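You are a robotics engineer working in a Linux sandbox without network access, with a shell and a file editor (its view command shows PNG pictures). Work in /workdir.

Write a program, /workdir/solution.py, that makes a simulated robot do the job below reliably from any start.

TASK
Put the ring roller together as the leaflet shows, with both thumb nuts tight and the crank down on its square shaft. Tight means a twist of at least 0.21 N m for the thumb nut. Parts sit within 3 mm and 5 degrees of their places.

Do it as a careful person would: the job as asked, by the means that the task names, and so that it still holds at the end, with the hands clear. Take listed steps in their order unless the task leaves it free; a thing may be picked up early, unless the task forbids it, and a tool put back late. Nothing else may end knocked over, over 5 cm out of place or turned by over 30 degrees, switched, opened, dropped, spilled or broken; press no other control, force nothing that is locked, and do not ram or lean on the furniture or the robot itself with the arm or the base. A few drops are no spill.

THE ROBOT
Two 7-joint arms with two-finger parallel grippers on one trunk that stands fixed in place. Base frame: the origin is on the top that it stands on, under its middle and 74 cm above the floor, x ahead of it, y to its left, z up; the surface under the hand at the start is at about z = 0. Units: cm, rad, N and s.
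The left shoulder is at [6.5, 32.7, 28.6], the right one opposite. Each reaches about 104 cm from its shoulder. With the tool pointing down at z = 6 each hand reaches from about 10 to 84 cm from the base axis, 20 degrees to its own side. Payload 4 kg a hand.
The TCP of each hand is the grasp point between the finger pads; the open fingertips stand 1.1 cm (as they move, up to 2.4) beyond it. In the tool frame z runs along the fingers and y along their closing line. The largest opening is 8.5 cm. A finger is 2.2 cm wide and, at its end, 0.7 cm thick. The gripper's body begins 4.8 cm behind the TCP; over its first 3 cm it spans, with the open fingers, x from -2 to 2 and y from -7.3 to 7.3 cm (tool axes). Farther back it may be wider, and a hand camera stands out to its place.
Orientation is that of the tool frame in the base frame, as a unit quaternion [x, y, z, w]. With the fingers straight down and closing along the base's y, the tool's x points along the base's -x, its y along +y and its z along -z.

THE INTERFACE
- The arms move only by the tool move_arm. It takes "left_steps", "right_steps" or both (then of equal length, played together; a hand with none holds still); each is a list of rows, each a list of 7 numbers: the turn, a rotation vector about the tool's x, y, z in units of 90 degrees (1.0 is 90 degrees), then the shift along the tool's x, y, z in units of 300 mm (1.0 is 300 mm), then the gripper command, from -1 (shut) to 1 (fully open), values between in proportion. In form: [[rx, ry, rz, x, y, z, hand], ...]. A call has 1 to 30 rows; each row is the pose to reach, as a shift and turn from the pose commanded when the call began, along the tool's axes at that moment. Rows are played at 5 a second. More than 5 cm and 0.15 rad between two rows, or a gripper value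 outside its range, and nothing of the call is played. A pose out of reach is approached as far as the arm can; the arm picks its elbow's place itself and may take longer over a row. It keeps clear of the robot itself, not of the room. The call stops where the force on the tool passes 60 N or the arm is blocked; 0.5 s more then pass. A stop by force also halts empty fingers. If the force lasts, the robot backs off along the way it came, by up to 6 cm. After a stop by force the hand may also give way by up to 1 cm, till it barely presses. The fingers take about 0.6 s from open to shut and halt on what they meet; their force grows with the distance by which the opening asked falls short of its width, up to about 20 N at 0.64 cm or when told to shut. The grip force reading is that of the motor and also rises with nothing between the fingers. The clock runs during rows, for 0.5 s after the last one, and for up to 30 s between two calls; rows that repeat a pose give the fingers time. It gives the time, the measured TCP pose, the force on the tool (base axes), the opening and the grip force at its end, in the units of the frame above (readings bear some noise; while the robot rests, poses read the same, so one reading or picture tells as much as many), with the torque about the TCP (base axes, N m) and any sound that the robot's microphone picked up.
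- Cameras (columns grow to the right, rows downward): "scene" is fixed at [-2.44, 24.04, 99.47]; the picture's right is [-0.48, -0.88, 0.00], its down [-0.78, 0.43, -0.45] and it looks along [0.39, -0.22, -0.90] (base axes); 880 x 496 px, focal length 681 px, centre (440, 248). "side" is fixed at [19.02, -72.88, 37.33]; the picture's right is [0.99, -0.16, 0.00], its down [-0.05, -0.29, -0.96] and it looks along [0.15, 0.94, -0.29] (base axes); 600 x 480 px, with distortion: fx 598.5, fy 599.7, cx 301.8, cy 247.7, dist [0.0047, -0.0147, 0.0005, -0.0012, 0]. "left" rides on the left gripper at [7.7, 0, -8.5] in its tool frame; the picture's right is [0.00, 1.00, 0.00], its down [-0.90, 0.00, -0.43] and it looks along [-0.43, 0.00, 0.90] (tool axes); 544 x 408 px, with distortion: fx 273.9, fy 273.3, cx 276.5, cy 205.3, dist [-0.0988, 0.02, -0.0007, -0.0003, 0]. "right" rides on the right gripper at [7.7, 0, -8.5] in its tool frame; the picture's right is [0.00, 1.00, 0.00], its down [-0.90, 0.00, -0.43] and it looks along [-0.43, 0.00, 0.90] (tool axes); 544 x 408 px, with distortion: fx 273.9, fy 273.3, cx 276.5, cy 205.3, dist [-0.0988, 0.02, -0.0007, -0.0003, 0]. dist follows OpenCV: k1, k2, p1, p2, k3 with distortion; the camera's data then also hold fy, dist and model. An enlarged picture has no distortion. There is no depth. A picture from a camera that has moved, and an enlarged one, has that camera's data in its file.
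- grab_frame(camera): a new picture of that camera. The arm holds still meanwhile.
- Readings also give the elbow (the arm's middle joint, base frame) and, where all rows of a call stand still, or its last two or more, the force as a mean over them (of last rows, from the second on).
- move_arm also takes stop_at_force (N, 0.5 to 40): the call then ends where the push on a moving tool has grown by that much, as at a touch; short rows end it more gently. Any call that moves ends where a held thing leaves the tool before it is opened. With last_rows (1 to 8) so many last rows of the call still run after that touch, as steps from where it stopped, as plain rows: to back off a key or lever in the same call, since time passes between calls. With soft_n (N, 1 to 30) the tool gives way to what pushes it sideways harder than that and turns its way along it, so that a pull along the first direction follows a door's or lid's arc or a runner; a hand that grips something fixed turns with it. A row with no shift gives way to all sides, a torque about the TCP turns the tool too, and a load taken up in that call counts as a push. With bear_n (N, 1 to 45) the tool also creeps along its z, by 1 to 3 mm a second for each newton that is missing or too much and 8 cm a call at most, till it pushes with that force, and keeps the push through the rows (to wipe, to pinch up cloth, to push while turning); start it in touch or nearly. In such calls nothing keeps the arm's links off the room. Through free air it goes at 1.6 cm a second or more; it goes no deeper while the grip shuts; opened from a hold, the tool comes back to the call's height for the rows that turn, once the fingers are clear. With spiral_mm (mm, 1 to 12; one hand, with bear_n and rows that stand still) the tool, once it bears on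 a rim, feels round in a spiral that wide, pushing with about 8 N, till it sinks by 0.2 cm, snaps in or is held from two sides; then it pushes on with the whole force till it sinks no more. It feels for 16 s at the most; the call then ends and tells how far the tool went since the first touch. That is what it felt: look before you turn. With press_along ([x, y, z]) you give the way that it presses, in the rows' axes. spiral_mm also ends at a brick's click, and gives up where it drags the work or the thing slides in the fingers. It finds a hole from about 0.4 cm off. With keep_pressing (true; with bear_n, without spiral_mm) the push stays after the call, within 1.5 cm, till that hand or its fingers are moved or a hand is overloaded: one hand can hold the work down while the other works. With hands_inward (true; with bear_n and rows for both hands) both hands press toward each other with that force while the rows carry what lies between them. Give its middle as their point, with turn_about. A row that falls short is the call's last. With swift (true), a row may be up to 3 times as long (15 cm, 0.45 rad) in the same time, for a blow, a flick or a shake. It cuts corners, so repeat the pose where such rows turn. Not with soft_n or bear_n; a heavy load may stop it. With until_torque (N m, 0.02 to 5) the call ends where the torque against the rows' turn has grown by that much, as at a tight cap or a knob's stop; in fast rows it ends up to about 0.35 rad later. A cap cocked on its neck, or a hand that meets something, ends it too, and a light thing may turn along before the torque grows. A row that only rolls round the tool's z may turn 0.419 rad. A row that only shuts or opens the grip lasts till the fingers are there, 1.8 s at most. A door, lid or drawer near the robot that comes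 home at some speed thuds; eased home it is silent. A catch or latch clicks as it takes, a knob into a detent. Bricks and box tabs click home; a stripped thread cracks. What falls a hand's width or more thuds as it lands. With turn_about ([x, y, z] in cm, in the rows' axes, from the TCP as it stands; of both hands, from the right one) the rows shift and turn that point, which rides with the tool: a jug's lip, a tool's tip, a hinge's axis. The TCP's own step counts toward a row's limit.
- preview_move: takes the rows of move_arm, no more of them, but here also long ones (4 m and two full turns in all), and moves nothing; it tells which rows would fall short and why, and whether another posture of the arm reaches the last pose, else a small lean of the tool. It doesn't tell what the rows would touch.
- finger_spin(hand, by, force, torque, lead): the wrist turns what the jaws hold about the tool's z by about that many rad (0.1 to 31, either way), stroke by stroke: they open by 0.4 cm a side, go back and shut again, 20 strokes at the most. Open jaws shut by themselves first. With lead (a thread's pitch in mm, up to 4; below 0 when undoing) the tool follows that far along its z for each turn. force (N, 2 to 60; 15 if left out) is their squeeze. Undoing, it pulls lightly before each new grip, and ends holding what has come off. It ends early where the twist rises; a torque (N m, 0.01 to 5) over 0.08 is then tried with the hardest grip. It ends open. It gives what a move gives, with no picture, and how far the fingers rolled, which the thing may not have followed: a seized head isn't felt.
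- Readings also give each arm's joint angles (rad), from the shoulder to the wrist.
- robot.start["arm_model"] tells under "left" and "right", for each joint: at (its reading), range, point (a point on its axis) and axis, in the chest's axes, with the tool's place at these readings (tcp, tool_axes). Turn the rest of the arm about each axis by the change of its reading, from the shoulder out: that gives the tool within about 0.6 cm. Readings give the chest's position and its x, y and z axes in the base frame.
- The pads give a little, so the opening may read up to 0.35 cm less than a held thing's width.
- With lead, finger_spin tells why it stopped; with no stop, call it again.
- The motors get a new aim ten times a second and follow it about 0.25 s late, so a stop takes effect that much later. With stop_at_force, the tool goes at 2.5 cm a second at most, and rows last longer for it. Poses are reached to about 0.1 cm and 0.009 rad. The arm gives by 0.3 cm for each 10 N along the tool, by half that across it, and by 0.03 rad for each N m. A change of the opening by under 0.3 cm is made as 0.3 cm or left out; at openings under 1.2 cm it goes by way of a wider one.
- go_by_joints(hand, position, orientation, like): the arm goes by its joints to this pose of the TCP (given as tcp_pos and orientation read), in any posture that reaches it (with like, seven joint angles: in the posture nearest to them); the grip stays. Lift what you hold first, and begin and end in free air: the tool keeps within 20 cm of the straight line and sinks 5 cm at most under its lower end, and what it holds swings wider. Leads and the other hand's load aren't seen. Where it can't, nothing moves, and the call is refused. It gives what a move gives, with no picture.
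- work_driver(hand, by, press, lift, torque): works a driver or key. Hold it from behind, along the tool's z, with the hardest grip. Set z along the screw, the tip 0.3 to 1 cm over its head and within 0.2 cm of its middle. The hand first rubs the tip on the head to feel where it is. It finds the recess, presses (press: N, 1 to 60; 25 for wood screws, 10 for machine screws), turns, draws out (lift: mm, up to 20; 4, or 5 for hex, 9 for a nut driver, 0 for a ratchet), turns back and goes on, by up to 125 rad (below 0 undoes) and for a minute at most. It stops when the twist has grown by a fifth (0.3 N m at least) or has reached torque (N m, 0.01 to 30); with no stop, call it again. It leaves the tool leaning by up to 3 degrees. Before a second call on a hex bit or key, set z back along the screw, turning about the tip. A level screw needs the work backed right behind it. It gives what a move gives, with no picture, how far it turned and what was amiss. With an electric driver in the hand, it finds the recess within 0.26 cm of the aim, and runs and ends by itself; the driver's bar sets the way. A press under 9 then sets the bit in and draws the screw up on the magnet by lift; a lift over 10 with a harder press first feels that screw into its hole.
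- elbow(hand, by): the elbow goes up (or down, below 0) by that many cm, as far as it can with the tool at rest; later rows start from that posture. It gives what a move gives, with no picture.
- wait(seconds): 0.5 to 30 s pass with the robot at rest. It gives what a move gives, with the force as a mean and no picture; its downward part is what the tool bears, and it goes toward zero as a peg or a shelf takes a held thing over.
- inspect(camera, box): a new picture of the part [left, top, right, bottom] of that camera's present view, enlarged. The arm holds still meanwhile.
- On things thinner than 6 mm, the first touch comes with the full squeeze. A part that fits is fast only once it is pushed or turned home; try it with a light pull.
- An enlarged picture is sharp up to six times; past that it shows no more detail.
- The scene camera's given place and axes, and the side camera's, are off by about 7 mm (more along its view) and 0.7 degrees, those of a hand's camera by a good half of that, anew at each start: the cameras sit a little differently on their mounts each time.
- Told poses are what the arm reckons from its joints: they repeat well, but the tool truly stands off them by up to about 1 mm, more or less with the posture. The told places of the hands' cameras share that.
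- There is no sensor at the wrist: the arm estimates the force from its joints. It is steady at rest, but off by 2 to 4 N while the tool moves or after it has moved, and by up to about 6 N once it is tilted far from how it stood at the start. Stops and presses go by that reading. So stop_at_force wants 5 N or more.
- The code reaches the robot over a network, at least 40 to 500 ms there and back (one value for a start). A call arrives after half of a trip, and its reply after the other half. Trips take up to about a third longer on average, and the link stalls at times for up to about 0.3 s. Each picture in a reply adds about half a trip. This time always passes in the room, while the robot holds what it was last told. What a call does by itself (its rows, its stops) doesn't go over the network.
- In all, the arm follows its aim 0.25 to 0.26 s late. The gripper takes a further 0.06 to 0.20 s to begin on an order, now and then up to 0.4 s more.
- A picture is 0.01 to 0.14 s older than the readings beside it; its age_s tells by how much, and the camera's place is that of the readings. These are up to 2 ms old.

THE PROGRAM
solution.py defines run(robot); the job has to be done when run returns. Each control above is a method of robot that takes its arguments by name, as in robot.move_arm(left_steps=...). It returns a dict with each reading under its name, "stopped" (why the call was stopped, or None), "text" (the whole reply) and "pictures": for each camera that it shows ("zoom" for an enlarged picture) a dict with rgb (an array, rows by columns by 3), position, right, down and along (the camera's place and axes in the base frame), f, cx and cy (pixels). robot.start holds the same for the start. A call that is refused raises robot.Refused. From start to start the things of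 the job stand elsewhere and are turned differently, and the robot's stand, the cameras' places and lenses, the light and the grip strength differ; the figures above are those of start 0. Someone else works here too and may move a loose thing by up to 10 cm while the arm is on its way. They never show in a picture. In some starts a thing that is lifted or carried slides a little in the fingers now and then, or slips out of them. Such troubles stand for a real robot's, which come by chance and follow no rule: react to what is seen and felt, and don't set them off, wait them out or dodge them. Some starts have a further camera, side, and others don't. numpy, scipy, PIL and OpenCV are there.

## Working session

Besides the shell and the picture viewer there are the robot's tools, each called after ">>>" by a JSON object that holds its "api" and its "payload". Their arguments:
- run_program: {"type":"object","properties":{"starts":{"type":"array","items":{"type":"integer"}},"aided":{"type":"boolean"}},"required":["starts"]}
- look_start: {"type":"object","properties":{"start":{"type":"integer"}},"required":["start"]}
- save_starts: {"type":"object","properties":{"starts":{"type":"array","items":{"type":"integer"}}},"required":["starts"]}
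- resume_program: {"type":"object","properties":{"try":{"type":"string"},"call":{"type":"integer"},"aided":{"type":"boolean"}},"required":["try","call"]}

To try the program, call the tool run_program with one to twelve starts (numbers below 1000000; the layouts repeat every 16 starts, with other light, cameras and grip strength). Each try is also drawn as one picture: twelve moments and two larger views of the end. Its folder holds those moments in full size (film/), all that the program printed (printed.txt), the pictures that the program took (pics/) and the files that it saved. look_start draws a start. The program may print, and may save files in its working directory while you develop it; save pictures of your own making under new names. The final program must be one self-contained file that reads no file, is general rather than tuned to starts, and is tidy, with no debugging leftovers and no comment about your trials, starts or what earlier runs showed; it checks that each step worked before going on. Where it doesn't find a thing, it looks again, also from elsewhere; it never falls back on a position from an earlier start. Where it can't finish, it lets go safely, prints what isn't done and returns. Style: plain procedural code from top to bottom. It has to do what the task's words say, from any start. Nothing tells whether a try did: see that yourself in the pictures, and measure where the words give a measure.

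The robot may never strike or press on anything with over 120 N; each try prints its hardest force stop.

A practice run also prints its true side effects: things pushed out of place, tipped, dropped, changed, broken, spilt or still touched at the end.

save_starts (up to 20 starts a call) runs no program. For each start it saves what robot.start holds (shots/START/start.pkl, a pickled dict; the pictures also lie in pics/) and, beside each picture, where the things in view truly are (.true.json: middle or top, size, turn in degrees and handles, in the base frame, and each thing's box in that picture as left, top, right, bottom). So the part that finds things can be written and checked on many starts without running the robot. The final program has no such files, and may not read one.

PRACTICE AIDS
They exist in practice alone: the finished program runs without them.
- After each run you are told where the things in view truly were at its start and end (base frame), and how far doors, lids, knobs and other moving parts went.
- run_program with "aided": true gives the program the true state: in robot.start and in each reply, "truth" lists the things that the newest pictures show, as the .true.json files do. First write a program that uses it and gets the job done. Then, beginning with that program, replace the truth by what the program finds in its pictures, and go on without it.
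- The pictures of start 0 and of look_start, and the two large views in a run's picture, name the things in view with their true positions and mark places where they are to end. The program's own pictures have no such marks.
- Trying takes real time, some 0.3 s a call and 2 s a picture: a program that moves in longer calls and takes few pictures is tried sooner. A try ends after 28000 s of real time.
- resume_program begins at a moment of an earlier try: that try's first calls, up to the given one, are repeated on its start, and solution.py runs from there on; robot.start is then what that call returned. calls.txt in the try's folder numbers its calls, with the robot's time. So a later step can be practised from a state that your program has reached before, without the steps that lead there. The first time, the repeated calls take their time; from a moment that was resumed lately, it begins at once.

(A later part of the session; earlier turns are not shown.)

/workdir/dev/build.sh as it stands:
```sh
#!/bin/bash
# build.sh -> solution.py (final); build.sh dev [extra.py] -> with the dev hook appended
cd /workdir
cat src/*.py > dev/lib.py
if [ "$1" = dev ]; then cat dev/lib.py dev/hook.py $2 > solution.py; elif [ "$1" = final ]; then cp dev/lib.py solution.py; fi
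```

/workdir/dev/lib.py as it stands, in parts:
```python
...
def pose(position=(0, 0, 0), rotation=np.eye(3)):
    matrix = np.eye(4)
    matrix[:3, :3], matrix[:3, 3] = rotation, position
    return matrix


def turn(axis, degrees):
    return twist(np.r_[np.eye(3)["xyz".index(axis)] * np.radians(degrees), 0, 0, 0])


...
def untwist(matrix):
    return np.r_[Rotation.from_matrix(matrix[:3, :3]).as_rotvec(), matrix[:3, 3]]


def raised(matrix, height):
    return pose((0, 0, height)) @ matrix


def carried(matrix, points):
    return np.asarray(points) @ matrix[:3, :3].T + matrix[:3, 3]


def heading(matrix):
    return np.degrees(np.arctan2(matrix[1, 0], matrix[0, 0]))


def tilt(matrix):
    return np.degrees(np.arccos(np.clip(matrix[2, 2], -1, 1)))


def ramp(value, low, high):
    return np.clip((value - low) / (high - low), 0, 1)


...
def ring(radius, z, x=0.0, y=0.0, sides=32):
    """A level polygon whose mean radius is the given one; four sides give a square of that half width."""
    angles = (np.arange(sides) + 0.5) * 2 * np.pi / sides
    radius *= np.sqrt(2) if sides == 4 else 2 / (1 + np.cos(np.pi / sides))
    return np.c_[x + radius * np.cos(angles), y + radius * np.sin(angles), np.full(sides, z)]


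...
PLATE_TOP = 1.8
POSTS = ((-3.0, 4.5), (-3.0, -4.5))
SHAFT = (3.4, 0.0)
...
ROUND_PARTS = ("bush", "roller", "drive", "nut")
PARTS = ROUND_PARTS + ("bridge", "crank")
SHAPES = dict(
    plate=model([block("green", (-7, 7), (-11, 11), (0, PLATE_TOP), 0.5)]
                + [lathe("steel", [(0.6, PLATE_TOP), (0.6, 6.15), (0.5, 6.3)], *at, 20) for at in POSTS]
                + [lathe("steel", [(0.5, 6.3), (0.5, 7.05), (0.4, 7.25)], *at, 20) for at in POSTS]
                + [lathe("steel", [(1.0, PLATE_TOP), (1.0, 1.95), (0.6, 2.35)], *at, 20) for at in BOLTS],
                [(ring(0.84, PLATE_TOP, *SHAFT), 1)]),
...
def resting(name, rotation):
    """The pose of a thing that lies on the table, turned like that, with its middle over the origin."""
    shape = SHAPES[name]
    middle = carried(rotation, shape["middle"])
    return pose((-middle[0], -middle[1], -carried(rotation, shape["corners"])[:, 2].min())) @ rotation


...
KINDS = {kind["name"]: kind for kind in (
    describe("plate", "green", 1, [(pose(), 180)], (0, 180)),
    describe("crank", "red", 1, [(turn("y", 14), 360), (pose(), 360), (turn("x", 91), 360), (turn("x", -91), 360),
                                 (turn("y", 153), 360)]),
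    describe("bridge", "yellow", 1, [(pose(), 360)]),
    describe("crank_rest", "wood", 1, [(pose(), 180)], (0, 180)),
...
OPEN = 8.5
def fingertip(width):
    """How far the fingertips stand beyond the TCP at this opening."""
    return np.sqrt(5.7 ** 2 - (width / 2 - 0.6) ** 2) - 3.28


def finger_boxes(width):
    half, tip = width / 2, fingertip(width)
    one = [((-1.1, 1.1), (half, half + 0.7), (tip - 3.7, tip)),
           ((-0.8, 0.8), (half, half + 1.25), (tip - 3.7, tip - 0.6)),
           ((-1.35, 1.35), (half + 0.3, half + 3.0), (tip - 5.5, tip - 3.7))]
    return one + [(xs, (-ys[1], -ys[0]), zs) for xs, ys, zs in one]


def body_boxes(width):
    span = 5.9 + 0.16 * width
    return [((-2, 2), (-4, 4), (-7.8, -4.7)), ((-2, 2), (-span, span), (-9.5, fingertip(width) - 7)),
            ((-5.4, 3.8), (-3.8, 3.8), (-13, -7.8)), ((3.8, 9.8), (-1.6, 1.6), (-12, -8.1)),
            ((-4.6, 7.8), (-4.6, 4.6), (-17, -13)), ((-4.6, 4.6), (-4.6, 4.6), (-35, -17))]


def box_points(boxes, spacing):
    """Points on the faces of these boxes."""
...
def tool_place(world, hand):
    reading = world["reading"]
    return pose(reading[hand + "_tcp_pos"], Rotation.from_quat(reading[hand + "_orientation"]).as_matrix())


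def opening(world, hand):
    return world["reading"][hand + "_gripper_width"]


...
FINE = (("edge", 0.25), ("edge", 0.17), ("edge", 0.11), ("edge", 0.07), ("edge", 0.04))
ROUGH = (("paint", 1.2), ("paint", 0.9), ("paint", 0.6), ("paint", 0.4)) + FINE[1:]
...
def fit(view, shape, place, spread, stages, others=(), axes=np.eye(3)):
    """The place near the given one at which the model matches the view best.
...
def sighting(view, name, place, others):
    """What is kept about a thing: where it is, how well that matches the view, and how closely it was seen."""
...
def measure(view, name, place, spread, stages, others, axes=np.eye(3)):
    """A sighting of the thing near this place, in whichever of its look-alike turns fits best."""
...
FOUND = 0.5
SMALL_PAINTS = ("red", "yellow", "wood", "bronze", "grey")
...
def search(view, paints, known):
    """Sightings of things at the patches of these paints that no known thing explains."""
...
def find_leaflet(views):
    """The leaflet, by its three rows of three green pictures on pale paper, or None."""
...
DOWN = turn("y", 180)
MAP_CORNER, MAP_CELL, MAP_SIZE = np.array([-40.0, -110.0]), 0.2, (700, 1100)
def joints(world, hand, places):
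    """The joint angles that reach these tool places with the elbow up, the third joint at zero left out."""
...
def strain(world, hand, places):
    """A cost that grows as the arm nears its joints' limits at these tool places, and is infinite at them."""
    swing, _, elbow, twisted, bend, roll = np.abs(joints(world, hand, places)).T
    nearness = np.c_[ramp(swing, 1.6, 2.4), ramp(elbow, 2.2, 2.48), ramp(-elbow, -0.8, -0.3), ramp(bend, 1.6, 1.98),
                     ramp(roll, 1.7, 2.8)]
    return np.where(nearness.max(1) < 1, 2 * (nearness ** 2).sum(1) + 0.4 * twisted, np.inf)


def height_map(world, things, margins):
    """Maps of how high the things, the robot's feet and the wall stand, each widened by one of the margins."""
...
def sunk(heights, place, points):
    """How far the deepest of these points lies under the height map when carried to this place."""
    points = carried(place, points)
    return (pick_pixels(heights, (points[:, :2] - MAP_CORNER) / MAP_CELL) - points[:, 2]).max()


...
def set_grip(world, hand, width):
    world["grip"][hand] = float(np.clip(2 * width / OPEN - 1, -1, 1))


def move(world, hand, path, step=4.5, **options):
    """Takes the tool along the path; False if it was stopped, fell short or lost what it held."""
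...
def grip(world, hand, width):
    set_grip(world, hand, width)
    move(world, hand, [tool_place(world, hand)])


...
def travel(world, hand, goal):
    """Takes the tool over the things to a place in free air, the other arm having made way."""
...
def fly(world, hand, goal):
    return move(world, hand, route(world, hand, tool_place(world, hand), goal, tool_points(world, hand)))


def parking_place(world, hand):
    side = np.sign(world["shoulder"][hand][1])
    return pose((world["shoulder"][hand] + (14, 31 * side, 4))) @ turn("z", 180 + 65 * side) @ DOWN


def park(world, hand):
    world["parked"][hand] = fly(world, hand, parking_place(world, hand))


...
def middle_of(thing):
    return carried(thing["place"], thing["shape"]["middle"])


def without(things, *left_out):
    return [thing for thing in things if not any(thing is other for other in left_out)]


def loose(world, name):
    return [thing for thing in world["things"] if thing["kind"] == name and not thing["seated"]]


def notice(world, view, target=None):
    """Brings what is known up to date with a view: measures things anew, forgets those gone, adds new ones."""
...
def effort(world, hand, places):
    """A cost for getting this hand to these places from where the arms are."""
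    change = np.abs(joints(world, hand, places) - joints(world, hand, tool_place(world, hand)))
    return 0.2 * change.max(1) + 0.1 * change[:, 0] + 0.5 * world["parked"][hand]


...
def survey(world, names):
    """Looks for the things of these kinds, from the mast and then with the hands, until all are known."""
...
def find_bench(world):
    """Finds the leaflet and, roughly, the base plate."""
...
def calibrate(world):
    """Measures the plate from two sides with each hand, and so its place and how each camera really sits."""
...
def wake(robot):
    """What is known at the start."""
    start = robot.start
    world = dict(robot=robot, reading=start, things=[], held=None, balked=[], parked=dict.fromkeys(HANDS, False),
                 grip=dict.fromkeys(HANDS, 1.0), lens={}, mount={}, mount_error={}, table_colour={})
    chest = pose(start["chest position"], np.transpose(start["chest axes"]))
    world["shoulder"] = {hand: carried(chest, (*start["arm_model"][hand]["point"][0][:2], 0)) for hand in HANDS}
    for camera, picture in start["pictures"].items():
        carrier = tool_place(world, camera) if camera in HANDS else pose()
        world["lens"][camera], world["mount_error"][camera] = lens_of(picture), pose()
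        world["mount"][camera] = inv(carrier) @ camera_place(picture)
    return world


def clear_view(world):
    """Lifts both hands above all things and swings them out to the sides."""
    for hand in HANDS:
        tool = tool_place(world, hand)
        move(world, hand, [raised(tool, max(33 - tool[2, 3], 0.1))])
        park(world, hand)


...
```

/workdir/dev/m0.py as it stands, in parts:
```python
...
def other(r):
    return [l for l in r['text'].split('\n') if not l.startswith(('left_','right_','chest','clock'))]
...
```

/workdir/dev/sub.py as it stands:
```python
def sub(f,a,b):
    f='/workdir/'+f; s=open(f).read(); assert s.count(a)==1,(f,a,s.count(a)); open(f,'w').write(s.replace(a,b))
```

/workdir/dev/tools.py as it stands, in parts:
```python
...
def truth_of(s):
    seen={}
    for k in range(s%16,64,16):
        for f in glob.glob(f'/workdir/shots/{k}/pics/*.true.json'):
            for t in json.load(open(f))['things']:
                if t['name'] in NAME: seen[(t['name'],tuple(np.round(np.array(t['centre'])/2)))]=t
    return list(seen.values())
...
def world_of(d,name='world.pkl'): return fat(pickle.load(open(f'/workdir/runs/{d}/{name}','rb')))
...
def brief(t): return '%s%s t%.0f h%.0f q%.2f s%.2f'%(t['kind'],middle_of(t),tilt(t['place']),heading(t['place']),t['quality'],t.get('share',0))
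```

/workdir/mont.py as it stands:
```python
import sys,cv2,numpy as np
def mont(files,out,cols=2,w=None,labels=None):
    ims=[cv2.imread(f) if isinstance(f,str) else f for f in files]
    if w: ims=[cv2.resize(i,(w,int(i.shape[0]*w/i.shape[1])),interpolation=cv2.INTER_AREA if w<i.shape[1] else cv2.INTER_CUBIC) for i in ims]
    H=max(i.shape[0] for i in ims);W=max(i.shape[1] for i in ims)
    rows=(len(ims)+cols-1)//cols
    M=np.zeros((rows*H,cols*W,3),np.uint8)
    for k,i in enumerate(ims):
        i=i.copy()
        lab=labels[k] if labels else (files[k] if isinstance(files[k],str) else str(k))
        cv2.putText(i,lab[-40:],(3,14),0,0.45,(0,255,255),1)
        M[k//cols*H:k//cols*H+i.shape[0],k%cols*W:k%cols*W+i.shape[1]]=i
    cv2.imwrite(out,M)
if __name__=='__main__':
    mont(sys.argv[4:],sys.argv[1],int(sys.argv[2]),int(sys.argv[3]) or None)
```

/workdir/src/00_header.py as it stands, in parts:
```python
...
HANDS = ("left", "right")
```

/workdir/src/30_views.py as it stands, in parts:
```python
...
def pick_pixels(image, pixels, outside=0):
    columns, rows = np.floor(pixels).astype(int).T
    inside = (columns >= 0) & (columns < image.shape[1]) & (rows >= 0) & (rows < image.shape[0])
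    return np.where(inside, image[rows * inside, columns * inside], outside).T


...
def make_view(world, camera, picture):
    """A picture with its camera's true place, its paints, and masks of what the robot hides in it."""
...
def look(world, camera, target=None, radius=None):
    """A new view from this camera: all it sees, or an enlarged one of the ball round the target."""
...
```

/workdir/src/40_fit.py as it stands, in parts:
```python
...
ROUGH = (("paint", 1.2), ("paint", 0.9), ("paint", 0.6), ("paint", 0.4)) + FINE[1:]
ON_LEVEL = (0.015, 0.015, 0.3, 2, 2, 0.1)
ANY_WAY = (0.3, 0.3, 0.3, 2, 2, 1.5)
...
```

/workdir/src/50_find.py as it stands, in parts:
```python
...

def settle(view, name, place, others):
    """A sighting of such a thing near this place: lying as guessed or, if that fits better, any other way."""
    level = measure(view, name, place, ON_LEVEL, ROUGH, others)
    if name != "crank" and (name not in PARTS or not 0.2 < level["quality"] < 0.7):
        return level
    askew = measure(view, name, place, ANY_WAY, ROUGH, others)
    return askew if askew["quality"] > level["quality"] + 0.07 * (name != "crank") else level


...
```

```bash
cd /workdir && cat > src/80_plan.py <<'E'
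# ---------------------------------------------------------------- choosing a grasp

ALL_ROUND = tuple(range(0, 360, 15))
HOVER = pose((0, 0, -7))
LETTING_GO = 0.9
ROOMS = (dict(margin=1.2, slack=2.0, cost=0.0), dict(margin=0.6, slack=1.4, cost=0.7), dict(margin=0.2, slack=0.9, cost=2.0))


def grips(point, width, reach, yaws, pitches, cost=0.0, roll=0):
    """Grasps with the pads' middle line on this point of a part and the fingertips that far beyond it."""
    tip = pose((0, 0, reach - fingertip(width)))
    return [dict(tool=pose(point) @ turn("x", roll) @ turn("z", yaw) @ DOWN @ turn("y", pitch) @ tip, width=width, cost=cost)
            for yaw, pitch in product(yaws, pitches)]


def upper_side(thing):
    """For a round part that lies on its side, the direction about its axis that points up; else None."""
    up = thing["place"][2, :3]
    return np.degrees(np.arctan2(up[1], up[0])) if thing["kind"] in ROUND_PARTS and abs(up[2]) < 0.95 else None


def grasps_for(thing):
    """The ways of holding a part: the tool's place in the part's frame, the width held, and a cost."""
    name, side = thing["kind"], upper_side(thing)
    if name == "bridge":
        return (grips((2.9, 0, 0.5), 3.2, 0.35, (0, 180), [0]) + grips((4.2, 0, 0.5), 3.2, 0.35, (0, 180), [0], 1)
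                + grips((2.9, 0, 0.7), 3.2, 0.15, (0, 180), (-20, 20), 2)
                + [grasp for y in (-3, 3) for grasp in grips((0, y, 0.5), 3.0, 0.35, (90, 270), [0], 4)])
    if name == "crank":
        return ([grasp for x, reach in product((3, 4, 5, 6, 7), (1.2, 0.7, 0.4))
                 for grasp in grips((x, 0, 2.8), 1.75, reach, (0, 180), range(-30, 31, 15), abs(x - 4.5) / 2 + 1.2 - reach)]
                + [grasp for x, roll in product((3, 4.5, 6), (-90, 90))
                   for grasp in grips((x, 0, 2.8), 0.76, 0.7, (0, 180), (-20, 0, 20), 1 + abs(x - 4.5) / 2, roll)]
                + grips((10.05, 0, 6), 2.28, 0.3, (90, 270), (-60, -45, -30, 30, 45, 60), 5))
    if side is not None:
        yaws, pitches = (side, side + 180), range(-135, 136, 15)
    else:
        yaws, pitches = ALL_ROUND, (-15, 0, 15, 30, 45) if tilt(thing["place"]) < 90 else (-150, -135, 180)
    width, holds = dict(bush=(2.0, [(2.1, 1.3, 0), (2.1, 0.35, 2)]), roller=(5.0, [(1.5, 1.3, 0), (1.5, 0.8, 0.5)]),
                        drive=(5.0, [(3.3, 1.3, 0), (3.3, 0.7, 0.3)]), nut=(3.0, [(0.95, 0.75, 0), (1.1, 0.25, 1)]))[name]
    return [grasp for height, reach, cost in holds for grasp in grips((0, 0, height), width, reach, yaws, pitches, cost)]


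def touches(shape, points, margin):
    return any(((points @ piece["planes"][:, :3].T + piece["planes"][:, 3]).max(1) < margin).any() for piece in shape["solids"])


@cache
def hand_points(width):
    return np.vstack([box_points(finger_boxes(width), 0.6), box_points(body_boxes(width), 1.2)])


def room_maps(world, things):
    return height_map(world, things, [room["margin"] for room in ROOMS])


def room_at(maps, place, width, widest):
    """A cost for how little room the hand has at this place, and the opening that it has room for."""
    for heights, room in zip(maps, ROOMS):
        opened = min(width + min(room["slack"], widest), OPEN)
        if all(sunk(heights, place, hand_points(each)) < -0.08 for each in (opened, width)):
            return room["cost"], opened
    return np.inf, None


def hardship(world, hand, places):
    """A cost for having the tool at these places: strain, lean, and likeness to places it has failed to reach."""
    costs = strain(world, hand, places) + 2 * np.arccos(np.clip(-places[:, 2, 2], -1, 1))
    for failed in (place for which, place in world["balked"] if which == hand):
        costs += 15 * ramp(-norm((places - failed)[:, :3] * (2, 2, 2, 0.1), axis=(1, 2)), -2.5, 0)
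    return costs


def best_plan(world, thing, grasps, goals, hands=HANDS):
    """The cheapest hand, grasp and goal for taking a part to one of the goals (cost, place), or None."""
    tools = np.array([grasp["tool"] for grasp in grasps]).reshape(-1, 4, 4)
    starts, ends = thing["place"] @ tools, np.array([place for _, place in goals]).reshape(1, -1, 4, 4) @ tools[:, None]
    rows, columns = np.nonzero((starts[:, 2, 2, None] < 0.2) & (ends[..., 2, 2] < 0.2))
    if not len(rows):
        return None
    ends, costs = ends[rows, columns], []
    for hand in hands:
        taking = hardship(world, hand, starts) + strain(world, hand, starts @ HOVER) + effort(world, hand, starts)
        carrying = 0.3 * np.abs(joints(world, hand, ends) - joints(world, hand, starts)[rows]).max(1)
        costs.append((taking + [grasp["cost"] for grasp in grasps])[rows] + carrying + np.array([cost for cost, _ in goals])[columns]
                     + hardship(world, hand, ends) + strain(world, hand, raised(ends, 8)))
    costs, maps = np.array(costs), room_maps(world, without(world["things"], thing))
    best, least, rooms = None, np.inf, {}
    for side, k in zip(*np.unravel_index(np.argsort(costs, axis=None), costs.shape)):
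        if costs[side, k] >= least:
            break
        row, grasp = rows[k], grasps[rows[k]]
        if row not in rooms:
            rooms[row] = (0, OPEN) if thing is world["held"] else room_at(maps, starts[row], grasp["width"], OPEN)
            if rooms[row][1] and touches(thing["shape"], carried(grasp["tool"], hand_points(rooms[row][1])), 0.3):
                rooms[row] = (0 if thing is world["held"] else np.inf), None
        cost = costs[side, k] + rooms[row][0]
        if cost < least:
            cost += room_at(maps, ends[k], grasp["width"], LETTING_GO)[0]
        if cost < least:
            least = cost
            best = dict(cost=cost, hand=hands[side], grasp=grasp["tool"], width=grasp["width"], opening=rooms[row][1],
                        goal=goals[columns[k]][1])
    return best


def free_goals(world, thing):
    """Goals for setting a part down, upright if it can be, on bare table among the other things."""
    name = thing["kind"]
    heights, = height_map(world, without(world["things"], thing), [thing["shape"]["radius"] + 2.5])
    bounds = ConvexHull([middle_of(other)[:2] for other in world["things"] if other["kind"] != "leaflet"]
                        + list(carried(world["plate"], ring(21, 0))[:, :2])).equations
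    spots = np.array(list(product(range(14, 54, 2), range(-60, 61, 2))))
    spots = spots[((spots @ bounds[:, :2].T + bounds[:, 2]).max(1) < 2) & (pick_pixels(heights, (spots - MAP_CORNER) / MAP_CELL) == 0)]
    feet = np.min([norm(spots - foot[:2], axis=1) for foot in (*world["shoulder"].values(), np.zeros(2))], axis=0)
    costs = norm(spots - middle_of(thing)[:2], axis=1) / 25 + 3 * ramp(-feet, -26, -10) + 3 * ramp(spots[:, 0], 42, 56)
    stances = [stance @ turn("z", -(upper_side(thing) or 0)) for stance, _ in KINDS[name]["stances"]]
    stances = [(tilt(stance) / 12, stance) for stance in stances[:1] + (stances[2:4] if name == "crank" else stances[1:2])]
    if thing is world["held"]:
        stances.append((25, resting(name, pose(rotation=thing["place"][:3, :3]))))
    goals = []
    while len(spots) and len(goals) < 48 * len(stances):
        spot = spots[costs.argmin()]
        goals += [(costs.min() + cost, pose((*spot, 0)) @ turn("z", yaw) @ stance)
                  for yaw, (cost, stance) in product(ALL_ROUND[::2], stances)]
        far = norm(spots - spot, axis=1) > 10
        spots, costs = spots[far], costs[far]
    return goals


def covers(world, thing, shape, place):
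    """Whether a thing stands over any of this shape at this place."""
    heights, = height_map(world, [thing], [0.2])
    return sunk(heights, place, shape["marks"][:, :3]) > 0.3


E
cat > src/90_steps.py <<'E'
# ---------------------------------------------------------------- handling parts

def known(world, thing):
    return any(thing is other for other in world["things"])


def close_on(world, thing, plan):
    """Goes in on a part from where the hand hovers and grips it; False, with the hand drawn back, if it isn't there."""
    hand, tool = plan["hand"], thing["place"] @ plan["grasp"]
    set_grip(world, hand, plan["opening"])
    if move(world, hand, [tool @ HOVER, tool], stop_at_force=12):
        grip(world, hand, 0)
        if abs(opening(world, hand) - plan["width"] + 0.1) < 0.4:
            world["things"], world["held"] = without(world["things"], thing), dict(thing, **plan)
            return True
        grip(world, hand, plan["opening"])
    else:
        world["balked"].append((hand, tool))
    move(world, hand, [tool_place(world, hand) @ HOVER], 3)
    return False


def pick(world, thing, planner):
    """Takes hold of a part as the planner says, after a close look at it."""
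    plan = planner(thing)
    for _ in range(4):
        if not plan:
            return False
        hand, hover = plan["hand"], thing["place"] @ plan["grasp"] @ HOVER
        set_grip(world, hand, plan["opening"])
        if not travel(world, hand, hover):
            world["balked"].append((hand, hover @ inv(HOVER)))
            plan = planner(thing)
            continue
        notice(world, look(world, hand, middle_of(thing), thing["shape"]["radius"] + 3), thing)
        if not known(world, thing):
            notice(world, look(world, hand))
            return False
        plan = planner(thing)
        if plan and plan["hand"] == hand:
            change = untwist(inv(hover) @ thing["place"] @ plan["grasp"] @ HOVER)
            if norm(change[:3]) < 0.3 and norm(change[3:]) < 2.5:
                return close_on(world, thing, plan)
    return False


def still_held(world):
    """Whether the fingers, given time to shut, still have the part between them."""
    held = world["held"]
    grip(world, held["hand"], 0)
    if opening(world, held["hand"]) < 0.5 * held["width"]:
        world["held"] = None
    return world["held"] is not None


def measure_held(world):
    """Measures anew how the part sits in the fingers; False if it can't be made out."""
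    held = world["held"]
    hand, name, shape = held["hand"], held["kind"], held["shape"]
    tool = tool_place(world, hand)
    view = look(world, hand, carried(tool @ inv(held["grasp"]), shape["middle"]), shape["radius"] + 0.8)

    def tried(degrees, spread, stages):
        place = tool @ pose((0, 0, 1.5)) @ turn("y", degrees) @ pose((0, 0, -1.5)) @ inv(held["grasp"])
        return sighting(view, name, fit(view, shape, place, spread, stages, world["things"], tool[:3, :3]), world["things"])

    seen = tried(0, (0.01, 0.015, 0.015, 0.15, 0.08, 0.12), FINE)
    for degrees in (0, -20, 20, -45, 45):
        slid = tried(degrees, (0.02, 0.2, 0.04, 0.8, 0.1, 0.8), ROUGH)
        seen = slid if slid["quality"] > seen["quality"] + 0.04 else seen
        if seen["quality"] > 0.68:
            break
    if seen["quality"] > FOUND:
        held["grasp"] = inv(seen["place"]) @ tool
    held["place"] = tool @ inv(held["grasp"])
    return seen["quality"] > FOUND


def carry(world, place):
    """Takes the held part over the things to a place in free air; False if it doesn't get there."""
    held = world["held"]
    if fly(world, held["hand"], place @ held["grasp"]):
        return True
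    if still_held(world):
        world["balked"].append((held["hand"], place @ held["grasp"]))
    return False


def let_go(world):
    held, world["held"] = world["held"], None
    grip(world, held["hand"], opening(world, held["hand"]) + LETTING_GO + 0.1)
    move(world, held["hand"], [tool_place(world, held["hand"]) @ HOVER], 3)


def set_down(world):
    """Puts the held part on a free piece of the table."""
    for _ in range(3):
        held = world["held"]
        if not held:
            return
        held["place"] = tool_place(world, held["hand"]) @ inv(held["grasp"])
        grasp = dict(tool=held["grasp"], width=held["width"], cost=0)
        plan = best_plan(world, held, [grasp], free_goals(world, held), [held["hand"]])
        if plan and carry(world, raised(plan["goal"], 3)):
            measure_held(world)
            move(world, held["hand"], [raised(plan["goal"], height) @ held["grasp"] for height in (2, 0)], stop_at_force=8)
            break
    if world["held"]:
        thing = dict(held, place=tool_place(world, held["hand"]) @ inv(held["grasp"]))
        let_go(world)
        world["things"].append(thing)
        notice(world, look(world, held["hand"], middle_of(thing), thing["shape"]["radius"] + 4), thing)


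def set_aside(world, thing):
    """Moves a part to where it is out of the way and easy to take; False if no hand can."""
    def planner(thing):
        return best_plan(world, thing, grasps_for(thing), free_goals(world, thing))

    if not planner(thing):
        return False
    if pick(world, thing, planner):
        set_down(world)
    return True


# ---------------------------------------------------------------- putting it together

STEPS = ([("bush", pose((*at, PLATE_TOP))) for at in POSTS] + [("roller", pose((*at, 2.1))) for at in POSTS]
         + [("drive", pose((*SHAFT, 0.3))), ("bridge", pose((-3, 0, 5.3)))] + [("nut", pose((*at, 6.3))) for at in POSTS]
         + [("crank", pose((*SHAFT, 6.35)) @ turn("z", -90))])
ENTRY = dict(bush=5.45, roller=5.15, drive=1.5, bridge=3.9, nut=0.95, crank=2.9)
SLIDES_HOME = dict(bush=4.0, roller=2.0, drive=0.7, bridge=0.5, nut=1.0, crank=1.5)
TIGHT = 0.3


def seat_goals(world, name, seat):
    """The places at which a part would be on its seat, with a cost for those that leave the crank to be turned."""
    place = world["plate"] @ seat
    if name == "bridge":
        return [(0, place)]
    if name == "crank":
        drive = next(thing for thing in world["things"] if thing["kind"] == "drive" and thing["seated"])
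        square = (heading(inv(place) @ drive["place"]) + 45) % 90 - 45
        return [(3 * (yaw != 0), place @ turn("z", square + yaw)) for yaw in (0, 90, 180, 270)]
    return [(1.5 * (name == "drive" and yaw % 90 != 0), place @ turn("z", yaw)) for yaw in ALL_ROUND]


def plate_shift(world, view):
    """How far the plate seems off its place in this view, which is how far the arm is off here."""
    held = [dict(world["held"], place=tool_place(world, world["held"]["hand"]) @ inv(world["held"]["grasp"]))] if world["held"] else []
    others = [thing for thing in world["things"] if thing["kind"] != "plate"] + held
    place = fit(view, SHAPES["plate"], world["plate"], (0.003, 0.003, 0.008, 0.25, 0.25, 0.15), FINE, others)
    return place @ inv(world["plate"]) if sighting(view, "plate", place, others)["quality"] > FOUND else pose()


def offset(goal, place):
    """How far a part is beside its goal, how far above it, and by how many degrees it leans."""
    error = inv(goal) @ place
    return norm(error[:2, 3]), error[2, 3], tilt(error)


def lower_onto_seat(world):
    """Lines the held part up over its seat and lowers it till it is down; False if it doesn't go on."""
    held = world["held"]
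    hand, name = held["hand"], held["kind"]
    for _ in range(3):
        if not carry(world, raised(held["goal"], ENTRY[name] + 2)) or not measure_held(world):
            return False
        goal = plate_shift(world, look(world, hand)) @ held["goal"]
        tool = goal @ held["grasp"]
        if room_at(room_maps(world, world["things"]), raised(tool, 0.15), held["width"], LETTING_GO)[1] is None:
            return False
        move(world, hand, [raised(tool, ENTRY[name] + 1.5), raised(tool, ENTRY[name] + 0.5), raised(tool, 0.05)], stop_at_force=10)
        if not still_held(world):
            return False
        measure_held(world)
        beside, above, lean = offset(goal, held["place"])
        if beside < 0.3 and above < SLIDES_HOME[name] and lean < 5:
            return True
        move(world, hand, [raised(tool_place(world, hand), max(ENTRY[name] + 1.5 - above, 1))], 2)
    return False


def screw_down(world, hand):
    for _ in range(3):
        world["reading"] = world["robot"].finger_spin(hand=hand, by=25, lead=1.5, torque=TIGHT)
        if offset(world["held"]["goal"], tool_place(world, hand) @ inv(world["held"]["grasp"]))[1] < 0.15:
            break


def confirm(world, part):
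    """Looks whether a part that was let go sits at its goal, and notes it as seated or as loose."""
    hand, name, shape = part["hand"], part["kind"], part["shape"]
    world["things"].append(dict(part, place=part["goal"]))
    goal = plate_shift(world, look(world, hand)) @ part["goal"]
    world["things"].pop()
    view = look(world, hand, carried(goal, shape["middle"]), shape["radius"] + 1)
    seen = measure(view, name, goal, (0.02, 0.02, 0.3, 0.06, 0.06, 0.6), ROUGH, world["things"])
    beside, above, lean = offset(goal, seen["place"])
    if seen["quality"] > FOUND and beside < 0.25 and above < 0.25 and lean < 4:
        world["things"].append(dict(seen, place=part["goal"] @ turn("z", heading(inv(goal) @ seen["place"])), seated=True))
        return True
    world["things"].append(seen)
    notice(world, view, seen)
    return False


def fit_part(world, name, seat):
    """Finds a part of this kind, frees it, and puts it on the seat; False if that can't be done."""
    def planner(thing):
        grasps = [grasp for grasp in grasps_for(thing) if name != "nut" or grasp["tool"][2, 2] < -0.999]
        return best_plan(world, thing, grasps, seat_goals(world, name, seat))

    for _ in range(8):
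        survey(world, [name])
        if not loose(world, name):
            return False
        thing = max(loose(world, name), key=lambda thing: thing["quality"])
        others = sorted((other for kind in PARTS for other in without(loose(world, kind), thing)),
                        key=lambda other: norm(middle_of(other) - middle_of(thing)))
        in_the_way = [other for other in others if covers(world, other, thing["shape"], world["plate"] @ seat)
                      or middle_of(other)[2] > middle_of(thing)[2] and covers(world, other, thing["shape"], thing["place"])]
        if in_the_way or not planner(thing):
            if not any(set_aside(world, other) for other in in_the_way or [thing] + others[:2]):
                return False
        elif pick(world, thing, planner):
            part = world["held"]
            if not lower_onto_seat(world):
                set_down(world)
                continue
            if name == "nut":
                screw_down(world, part["hand"])
            let_go(world)
            if confirm(world, part):
                return True
    return False


def run(robot):
    world = wake(robot)
    clear_view(world)
    if find_bench(world) and calibrate(world):
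        survey(world, PARTS)
        for name, seat in STEPS:
            if not fit_part(world, name, seat):
                print("not done:", name)
                break
    for hand in HANDS:
        if not world["parked"][hand]:
            park(world, hand)
E
dev/build.sh lib
cat > dev/t_plan.py <<'E'
from tools import *
def world_from_shots(s):
    st=pickle.load(open(f'/workdir/shots/{s}/start.pkl','rb'));w=wake(types.SimpleNamespace(start=st))
    w['reading']=dict(st)
    for h in HANDS:
        p=parking_place(w,h);w['reading'][h+'_tcp_pos']=p[:3,3];w['reading'][h+'_orientation']=Rotation.from_matrix(p[:3,:3]).as_quat();w['parked'][h]=True
    return w
if __name__=='__main__':
  for d in sys.argv[1:]:
    w=world_of(d);w['balked']=[];print(d)
    for name,seat in STEPS:
        t=max(loose(w,name),key=lambda t:t['quality']);t0=time.time()
        g=[x for x in grasps_for(t) if name!='nut' or x['tool'][2,2]<-.999]
        p=best_plan(w,t,g,seat_goals(w,name,seat));t1=time.time()
        q=best_plan(w,t,grasps_for(t),free_goals(w,t))
        f=lambda p:'None' if not p else '%s c%.1f open%.1f g%s tilt %.0f/%.0f goal%s t%.0f q%s %s'%(p['hand'],p['cost'],p['opening'],p['grasp'][:3,3],tilt(t['place']@p['grasp']@DOWN),tilt(p['goal']@p['grasp']@DOWN),p['goal'][:2,3],tilt(p['goal']),joints(w,p['hand'],t['place']@p['grasp'])[0].round(1),joints(w,p['hand'],p['goal']@p['grasp'])[0].round(1))
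        print(' ',brief(t),'%.1fs'%(t1-t0),f(p));print('        aside %.1fs'%(time.time()-t1),f(q))
        w['things']=without(w['things'],t)+[dict(t,place=w['plate']@seat,seated=True)]
E
python dev/t_plan.py 008_start14 008_start5
```

```text
008_start14
  bush[19.2  -8.88  1.75] t0 h1 q0.89 s1.00 0.4s left c3.5 open4.0 g[ 0.   -0.    3.21] tilt 0/0 goal[ 21.69 -30.41] t0 q[-1.3  0.7  1.9  0.   0.6 -1.3] [-1.3  1.1  0.9 -0.   1.1 -1.3]
        aside 0.3s left c1.5 open4.0 g[ 0.   -0.    3.21] tilt 0/0 goal[ 24. -10.] t0 q[-1.3  0.7  1.9  0.   0.6 -0.5] [-1.2  0.7  1.8  0.   0.6 -0.4]
  bush[ 37.77 -52.61   1.75] t0 h-0 q0.87 s1.00 0.2s right c5.4 open4.0 g[ 0.25 -0.14  3.17] tilt 15/15 goal[ 21.72 -21.41] t0 q[-0.6  0.7  1.8 -0.   0.8 -0. ] [0.6 0.5 2.4 0.  0.5 0. ]
        aside 0.2s right c0.8 open4.0 g[ 0.   -0.    3.21] tilt 0/0 goal[ 38. -52.] t0 q[-0.6  0.6  2.1  0.   0.4 -0.6] [-0.5  0.6  2.1 -0.   0.4 -0.5]
  roller[ 22.83 -45.06   1.51] t0 h-1 q0.68 s1.00 0.1s left c4.1 open7.0 g[-0.17  0.62  2.62] tilt 30/30 goal[ 21.69 -30.41] t0 q[-1.4  1.1  1.1  0.1  0.5 -0.1] [-1.3  0.8  1.7  0.1  0.1 -0.1]
        aside 0.3s right c3.5 open7.0 g[ 0.29 -0.17  2.75] tilt 15/15 goal[ 26. -50.] t0 q[-0.6  0.6  2.4 -0.   0.4 -0. ] [-0.7  0.6  2.2 -0.1  0.6 -0.1]
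  roller[ 25.28 -59.05   1.5 ] t0 h0 q0.66 s0.90 0.1s right c4.0 open7.0 g[ 0.24 -0.24  2.75] tilt 15/15 goal[ 21.72 -21.41] t0 q[-0.9  0.7  2.  -0.   0.7 -0.1] [0.6 0.5 2.4 0.  0.5 0. ]
        aside 0.3s right c0.9 open7.0 g[ 0.   -0.    2.29] tilt 0/0 goal[ 26. -60.] t0 q[-0.9  0.6  2.3  0.   0.3 -0.4] [-0.9  0.6  2.2 -0.   0.3 -0.4]
  drive[  6.8  -21.47   4.45] t0 h2 q0.76 s1.00 0.2s left c3.9 open7.0 g[0.31 0.18 4.65] tilt 15/15 goal[ 15.31 -25.89] t0 q[-1.4  0.8  1.6 -0.4  0.7 -1.7] [-1.3  0.9  1.4 -0.3  0.9 -1.6]
        aside 0.4s left c4.4 open7.0 g[0.31 0.18 4.65] tilt 15/15 goal[26. -4.] t0 q[-1.4  0.8  1.6 -0.4  0.7 -1.7] [-1.1  0.8  1.6 -0.   1.  -0. ]
  bridge[ 36.19 -16.24   0.47] t0 h-108 q0.92 s0.90 0.0s left c4.3 open5.2 g[4.2  0.   2.48] tilt 0/0 goal[ 21.71 -25.91] t0 q[-1.   0.9  1.3 -0.   0.9 -2.3] [-1.4  0.9  1.2 -0.   1.  -1.4]
        aside 0.5s right c2.2 open5.2 g[4.2  0.   2.48] tilt 0/0 goal[36.   -8.65] t0 q[ 0.5  0.6  2.2  0.   0.3 -0.8] [ 0.6  0.6  2.1 -0.   0.4 -1. ]
  nut[ 34.08 -37.16   0.76] t0 h1 q0.85 s1.00 0.0s None
        aside 0.3s right c2.9 open5.0 g[ 0.52 -0.14  3.13] tilt 15/15 goal[ 34. -38.] t0 q[-0.2  0.6  2.1  0.   0.6  0.1] [-0.2  0.6  2.1  0.   0.6  0. ]
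  nut[ 12.67 -55.61   0.76] t0 h-1 q0.83 s1.00 0.0s None
        aside 0.3s right c3.3 open5.0 g[ 0.14 -0.52  3.13] tilt 15/15 goal[ 14. -56.] t0 q[-1.3  0.6  2.3  0.   0.5  0. ] [-1.3  0.6  2.2  0.   0.5  0. ]
  crank[ 49.47 -26.17   2.52] t14 h-35 q0.81 s1.00 0.1s right c6.5 open3.8 g[ 3.86 -0.    4.28] tilt 44/30 goal[ 15.31 -25.89] t0 q[-0.1  1.1  1.2  0.4  1.5  0.4] [ 1.2  0.4  2.4 -0.2  0.9 -0.2]
        aside 0.6s right c2.8 open3.8 g[4.69 0.   3.97] tilt 1/1 goal[ 37.07 -23.15] t14 q[ 0.2  0.7  1.9 -0.   0.5  0.8] [ 0.2  0.6  2.1 -0.   0.4  0.8]
008_start5
  bush[14.72 20.42  1.75] t0 h1 q0.82 s1.00 0.4s right c2.7 open4.0 g[0.   0.   3.21] tilt 0/0 goal[28.29 20.44] t0 q[1.4 0.9 1.5 0.  0.8 0.1] [ 1.2  0.9  1.3 -0.   0.9 -0.1]
        aside 0.3s right c1.9 open4.0 g[-0.    0.    3.21] tilt 0/0 goal[28. -2.] t0 q[ 1.4  0.9  1.5  0.   0.8 -1.2] [ 1.   0.6  2.1 -0.   0.4 -1.1]
  bush[20.74  9.45  1.75] t1 h-0 q0.81 s1.00 0.3s right c2.7 open4.0 g[ 0.   -0.    3.21] tilt 1/0 goal[28.31 11.44] t0 q[1.2 0.7 1.8 0.  0.6 1.2] [1.1 0.8 1.7 0.  0.7 1.1]
        aside 0.3s right c1.2 open4.0 g[ 0.   -0.    3.21] tilt 1/0 goal[28. -2.] t0 q[1.2 0.7 1.8 0.  0.6 1.2] [1.  0.6 2.1 0.  0.4 1. ]
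  roller[30.34 33.72  1.47] t0 h1 q0.61 s0.73 0.1s right c2.4 open7.0 g[-0.09 -0.32  2.75] tilt 15/15 goal[28.29 20.44] t0 q[ 1.2  1.   1.1  0.1  0.7 -0.2] [ 1.2  0.8  1.7 -0.1  0.4  0.2]
        aside 0.3s right c2.3 open7.0 g[-0.09 -0.32  2.75] tilt 15/15 goal[32. 34.] t0 q[ 1.2  1.   1.1  0.1  0.7 -0.2] [ 1.2  1.1  1.1  0.   0.8 -0.2]
  roller[11.69 44.83  1.46] t0 h1 q0.58 s1.00 0.1s right c6.8 open5.9 g[ 0.46 -0.46  2.62] tilt 30/30 goal[28.31 11.44] t0 q[ 1.3  1.3  0.7  0.6  1.  -1.3] [ 1.1  0.7  2.2  0.2 -0.3 -0.1]
        aside 0.3s right c7.0 open5.9 g[ 0.46 -0.46  2.62] tilt 30/30 goal[34. 46.] t0 q[ 1.3  1.3  0.7  0.6  1.  -1.3] [ 1.2  1.2  0.8  0.1  0.6 -0.2]
  drive[ 41.17 -20.31   4.44] t1 h-9 q0.69 s1.00 0.1s right c0.9 open7.0 g[0.   0.   4.69] tilt 1/0 goal[34.7  15.96] t0 q[ 0.3  0.6  2.1  0.   0.5 -0. ] [1.  0.9 1.4 0.  0.9 0.5]
        aside 0.4s right c3.6 open7.0 g[ 0.   -0.    4.69] tilt 1/0 goal[16. 14.] t0 q[0.3 0.6 2.1 0.  0.5 1.3] [1.4 0.7 1.7 0.  0.7 1.6]
  bridge[17.83 -5.21  0.36] t0 h98 q0.77 s1.00 0.0s None
        aside 0.5s None
  nut[27.88 51.17  0.75] t0 h-1 q0.84 s1.00 0.2s left c4.5 open5.0 g[0.   0.   2.55] tilt 0/0 goal[28.29 20.44] t0 q[ 0.7  0.6  2.4  0.   0.2 -0.9] [-0.5  0.3  2.4 -0.   0.4 -1. ]
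        aside 0.3s left c2.7 open5.0 g[0.   0.   2.55] tilt 0/0 goal[36. 44.] t0 q[ 0.7  0.6  2.4  0.   0.2 -0.9] [ 0.4  0.6  2.3 -0.   0.3 -0.7]
  nut[26.79 42.22  0.75] t0 h-0 q0.63 s0.48 0.0s None
        aside 0.3s left c3.3 open5.0 g[0.47 0.27 3.13] tilt 15/15 goal[30. 42.] t0 q[ 0.4  0.6  2.3 -0.   0.5 -0. ] [ 0.4  0.6  2.2 -0.1  0.6 -0.1]
  crank[36.11 22.9   3.79] t1 h147 q0.75 s1.00 0.1s right c6.6 open2.6 g[3.52 0.   4.74] tilt 16/15 goal[34.7  15.96] t0 q[ 1.2  1.1  1.  -0.3  1.2  1.9] [ 0.9  0.6  1.7  0.3  0.6 -0.9]
        aside 0.6s right c8.4 open2.6 g[3.52 0.   4.74] tilt 16/29 goal[38.85 42.93] t14 q[ 1.2  1.1  1.  -0.3  1.2  1.9] [ 1.2  1.1  1.1 -0.2  0.5  0.3]
```

```bash
cd /workdir && python - <<'E'
import sys; sys.path.insert(0,'dev')
from sub import sub
import pickle
st=pickle.load(open('shots/0/start.pkl','rb'));print(st['arm_model']['left']['range'])
sub('src/40_fit.py','ON_LEVEL = (0.015, 0.015, 0.3, 2, 2, 0.1)','ON_LEVEL = (0.006, 0.006, 0.3, 2, 2, 0.03)')
sub('src/50_find.py','''def settle(view, name, place, others):
    """A sighting of such a thing near this place: lying as guessed or, if that fits better, any other way."""
    level = measure(view, name, place, ON_LEVEL, ROUGH, others)
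    if name != "crank" and (name not in PARTS or not 0.2 < level["quality"] < 0.7):
        return level
    askew = measure(view, name, place, ANY_WAY, ROUGH, others)
''','''def grounded(name, place, reach):
    """The place, lowered or raised onto the table if the thing is no more than this far above it."""
    gap = carried(place, SHAPES[name]["corners"])[:, 2].min()
    return raised(place, -gap) if gap < reach else place


def settle(view, name, place, others):
    """A sighting of such a thing near this place: lying as guessed or, if that fits better, any other way."""
    if name == "plate":
        return measure(view, name, place, (0.015, 0.015, 0.3, 2, 2, 1), ROUGH, others)
    if tilt(place) < 8:
        place = pose(place[:3, 3]) @ turn("z", heading(place))
    level = measure(view, name, grounded(name, place, 0.8), ON_LEVEL, ROUGH, others)
    level["place"] = grounded(name, level["place"], 0.2)
    if name != "crank" and (name not in PARTS or not 0.2 < level["quality"] < 0.7):
        return level
    askew = measure(view, name, place, ANY_WAY, ROUGH, others)
    askew["place"] = grounded(name, askew["place"], 0)
''')
sub('src/80_plan.py','''    feet = np.min([norm(spots - foot[:2], axis=1) for foot in (*world["shoulder"].values(), np.zeros(2))], axis=0)
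    costs = norm(spots - middle_of(thing)[:2], axis=1) / 25 + 3 * ramp(-feet, -26, -10) + 3 * ramp(spots[:, 0], 42, 56)
''','''    feet = np.min([norm(spots - foot[:2], axis=1) for foot in (*world["shoulder"].values(), np.zeros(2))], axis=0)
    onward = np.min([stretch(world, hand, spots) + stretch(world, hand, carried(world["plate"], (-3, 0, 0))[:2]) for hand in HANDS], axis=0)
    costs = norm(spots - middle_of(thing)[:2], axis=1) / 25 + onward + 3 * ramp(-feet, -20, -10) + 3 * ramp(spots[:, 0], 42, 56)
''')
sub('src/80_plan.py','''def free_goals(world, thing):''','''def stretch(world, hand, spots):
    """A cost for spots too near this hand's shoulder, or too far from it, for the tool to stand upright there."""
    distance = norm(spots - world["shoulder"][hand][:2], axis=-1)
    return 8 * (ramp(-distance, -31, -24) + ramp(distance, 62, 72))


def free_goals(world, thing):''')
sub('src/80_plan.py','''def hardship(world, hand, places):
    """A cost for having the tool at these places: strain, lean, and likeness to places it has failed to reach."""
    costs = strain(world, hand, places) + 2 * np.arccos(np.clip(-places[:, 2, 2], -1, 1))
''','''def hardship(world, hand, places):
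    """A cost for having the tool at and over these places: strain, lean, and likeness to places it has failed to reach."""
    costs = np.max([strain(world, hand, each) for each in (places, places @ HOVER, raised(places, 9))], axis=0)
    costs += 2.5 * np.arccos(np.clip(-places[:, 2, 2], -1, 1))
''')
sub('src/80_plan.py','hardship(world, hand, starts) + strain(world, hand, starts @ HOVER) + effort(world, hand, starts)','hardship(world, hand, starts) + effort(world, hand, starts) + [grasp["cost"] for grasp in grasps]')
sub('src/80_plan.py','''        costs.append((taking + [grasp["cost"] for grasp in grasps])[rows] + carrying + np.array([cost for cost, _ in goals])[columns]
                     + hardship(world, hand, ends) + strain(world, hand, raised(ends, 8)))
''','''        costs.append(taking[rows] + carrying + hardship(world, hand, ends) + np.array([cost for cost, _ in goals])[columns])
''')
E
dev/build.sh lib; python - <<'E'
import sys; sys.path.insert(0,'/workdir/dev')
from tools import *
import cProfile
w=world_of('008_start14');w['balked']=[];t=loose(w,'bush')[0]
P=np.array([pose((30,0,5))@DOWN]*5000)
t0=time.time();joints(w,'left',P);print(time.time()-t0)
E
```

```text
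[[-3.05433, 3.05433], [-2.19911, 2.19911], [-3.05433, 3.05433], [0.03491, 2.53073], [-3.05433, 3.05433], [-2.04204, 2.04204], [-3.05433, 3.05433]]
0.008525848388671875
```

```bash
cd /workdir && cat > dev/mk_worlds.py <<'E'
from t_plan import *
def slim(x):
    if isinstance(x, dict): return {k: slim(v) for k, v in x.items() if k not in ('shape', 'robot', 'pictures')}
    if isinstance(x, list): return [slim(v) for v in x]
    return x
W={}
for s in range(16):
    best=None
    for k in range(s,64,16):
        try: st=pickle.load(open(f'/workdir/shots/{k}/start.pkl','rb'))
        except FileNotFoundError: continue
        w=wake(types.SimpleNamespace(start=st));v=make_view(w,'scene',st['pictures']['scene'])
        lf=find_leaflet([v]);pl=search(v,['green'],[lf])
        if not pl: continue
        pl=max(pl,key=lambda p:p['quality']);P=pose((*pl['place'][:2,3],0))@turn('z',heading(pl['place']))
        w['mount_error']['scene']=inv(v['told'])@P@inv(pl['place'])@v['told'];v=make_view(w,'scene',st['pictures']['scene']);pl=dict(pl,place=P,seated=True)
        th=search(v,SMALL_PAINTS,[lf,pl])
        if best is None or len(th)>len(best[3]): best=(k,lf,pl,th,v)
    k,lf,pl,th,v=best;T=truth_of(s)
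    d=[np.array(t['centre'])-middle_of(x) for t in T for x in th if NAME[t['name']]==x['kind']!='crank' and norm(np.array(t['centre'])-middle_of(x))<3]
    d=np.median(d,axis=0)*(1,1,0);w=world_from_shots(k);w['plate']=pose(d)@pose(pl['place'][:3,3])@turn('z',180*round(heading(pl['place'])/180))
    things=[lf,dict(pl,place=w['plate'])]
    for t in T:
        n=NAME[t['name']];c=np.array(t['centre']);sh=SHAPES[n]
        if n=='leaflet': lf['place']=pose(c*(1,1,0))@turn('z',0)@pose((-9.65,0,0));continue
        if any(x['kind']==n and norm(middle_of(x)-c)<2 for x in things): continue
        near=[x for x in th if x['kind']==n and norm(middle_of(x)+d-c)<3]
        if n=='crank':
            if t['tilt']<45: R=turn('z',t['yaw'])@turn('y',t['tilt'])
            else: R=max((turn('z',t['yaw']+a)@turn('x',b) for a in (0,180) for b in (91,-91)),key=lambda R:settle(v,n,pose((c-d)*(1,1,0))@resting(n,R),[])['quality'])
            p=carried(R,sh['corners']);place=pose(c-(p.min(0)+p.max(0))/2)@R
            place=raised(place,t['foot_top_z'][0]-carried(place,sh['corners'])[:,2].min())
            if near and near[0]['quality']>.62 and abs(tilt(near[0]['place'])-t['tilt'])<5: place=raised(pose(d)@near[0]['place'],t['foot_top_z'][0]-carried(near[0]['place'],sh['corners'])[:,2].min())
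        elif n=='drive' and t['tilt']>45:
            R=max((turn('z',t['yaw']+a)@turn('y',90) for a in (0,90,180,270)),key=lambda R:settle(v,n,pose((c-d)*(1,1,0))@resting(n,R),[])['quality']);place=pose(c*(1,1,0))@resting(n,R)
        else: place=pose(c*(1,1,0))@resting(n,turn('z',t['yaw']+90*(n=='bridge')))
        if n=='crank_rest' and near: place=pose(c*(1,1,0))@resting(n,turn('z',heading(near[0]['place'])))
        things.append(dict(kind=n,shape=sh,place=place,quality=.8,share=1,scale=30,seated=False))
    w['things']=things;W[s]=slim(w);print(s,k,w['plate'][:2,3],heading(w['plate']),d,len(things))
pickle.dump(W,open('/workdir/dev/worlds.pkl','wb'))
ims=[]
for s in W:
    w=fat(W[s]);h,=height_map(w,w['things'],[0]);im=cv2.applyColorMap((np.sqrt(np.clip(h/12,0,1))*255).astype(np.uint8),cv2.COLORMAP_TURBO)
    ims.append(np.ascontiguousarray(im[200:900,120:560].transpose(1,0,2)[::-1,::-1]))
mont(ims,'/workdir/v/a.png',4,490,[str(s) for s in W])
E
python dev/mk_worlds.py
```

```text
0 0 [31.22  5.89] 0.0 [ 0.13 -0.21  0.  ] 13
1 17 [31.4  -3.91] 0.0 [ 0.12 -0.36 -0.  ] 13
2 2 [31.26 -4.  ] 0.0 [ 0.66  0.89 -0.  ] 13
3 35 [31.16 -3.91] 0.0 [-1.13 -0.46 -0.  ] 13
4 36 [31.38 -3.92] 0.0 [-0.95  1.03  0.  ] 12
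5 37 [31.22 16.06] 0.0 [-0.28  1.99  0.  ] 13
6 6 [31.14  5.96] 0.0 [-1.09 -0.49 -0.  ] 13
7 7 [31.29 -4.02] 0.0 [-1.14 -0.56 -0.  ] 13
8 8 [31.45  6.05] 0.0 [-0.4   0.24 -0.  ] 13
9 9 [31.66 16.22] 0.0 [ 1.14 -0.65  0.  ] 13
10 42 [26.29  1.04] 0.0 [-0.3   0.69  0.  ] 13
11 11 [31.28 26.12] 0.0 [0.33 0.84 0.  ] 13
12 44 [26.17  1.13] 0.0 [-0.26  0.02 -0.  ] 13
13 13 [31.22 -3.99] 0.0 [-0.69 -0.68 -0.  ] 13
14 30 [ 18.8  -26.06] -180.0 [ 1.07 -1.   -0.  ] 13
15 47 [31.28 16.07] 0.0 [ 0.71  0.08 -0.  ] 13
```

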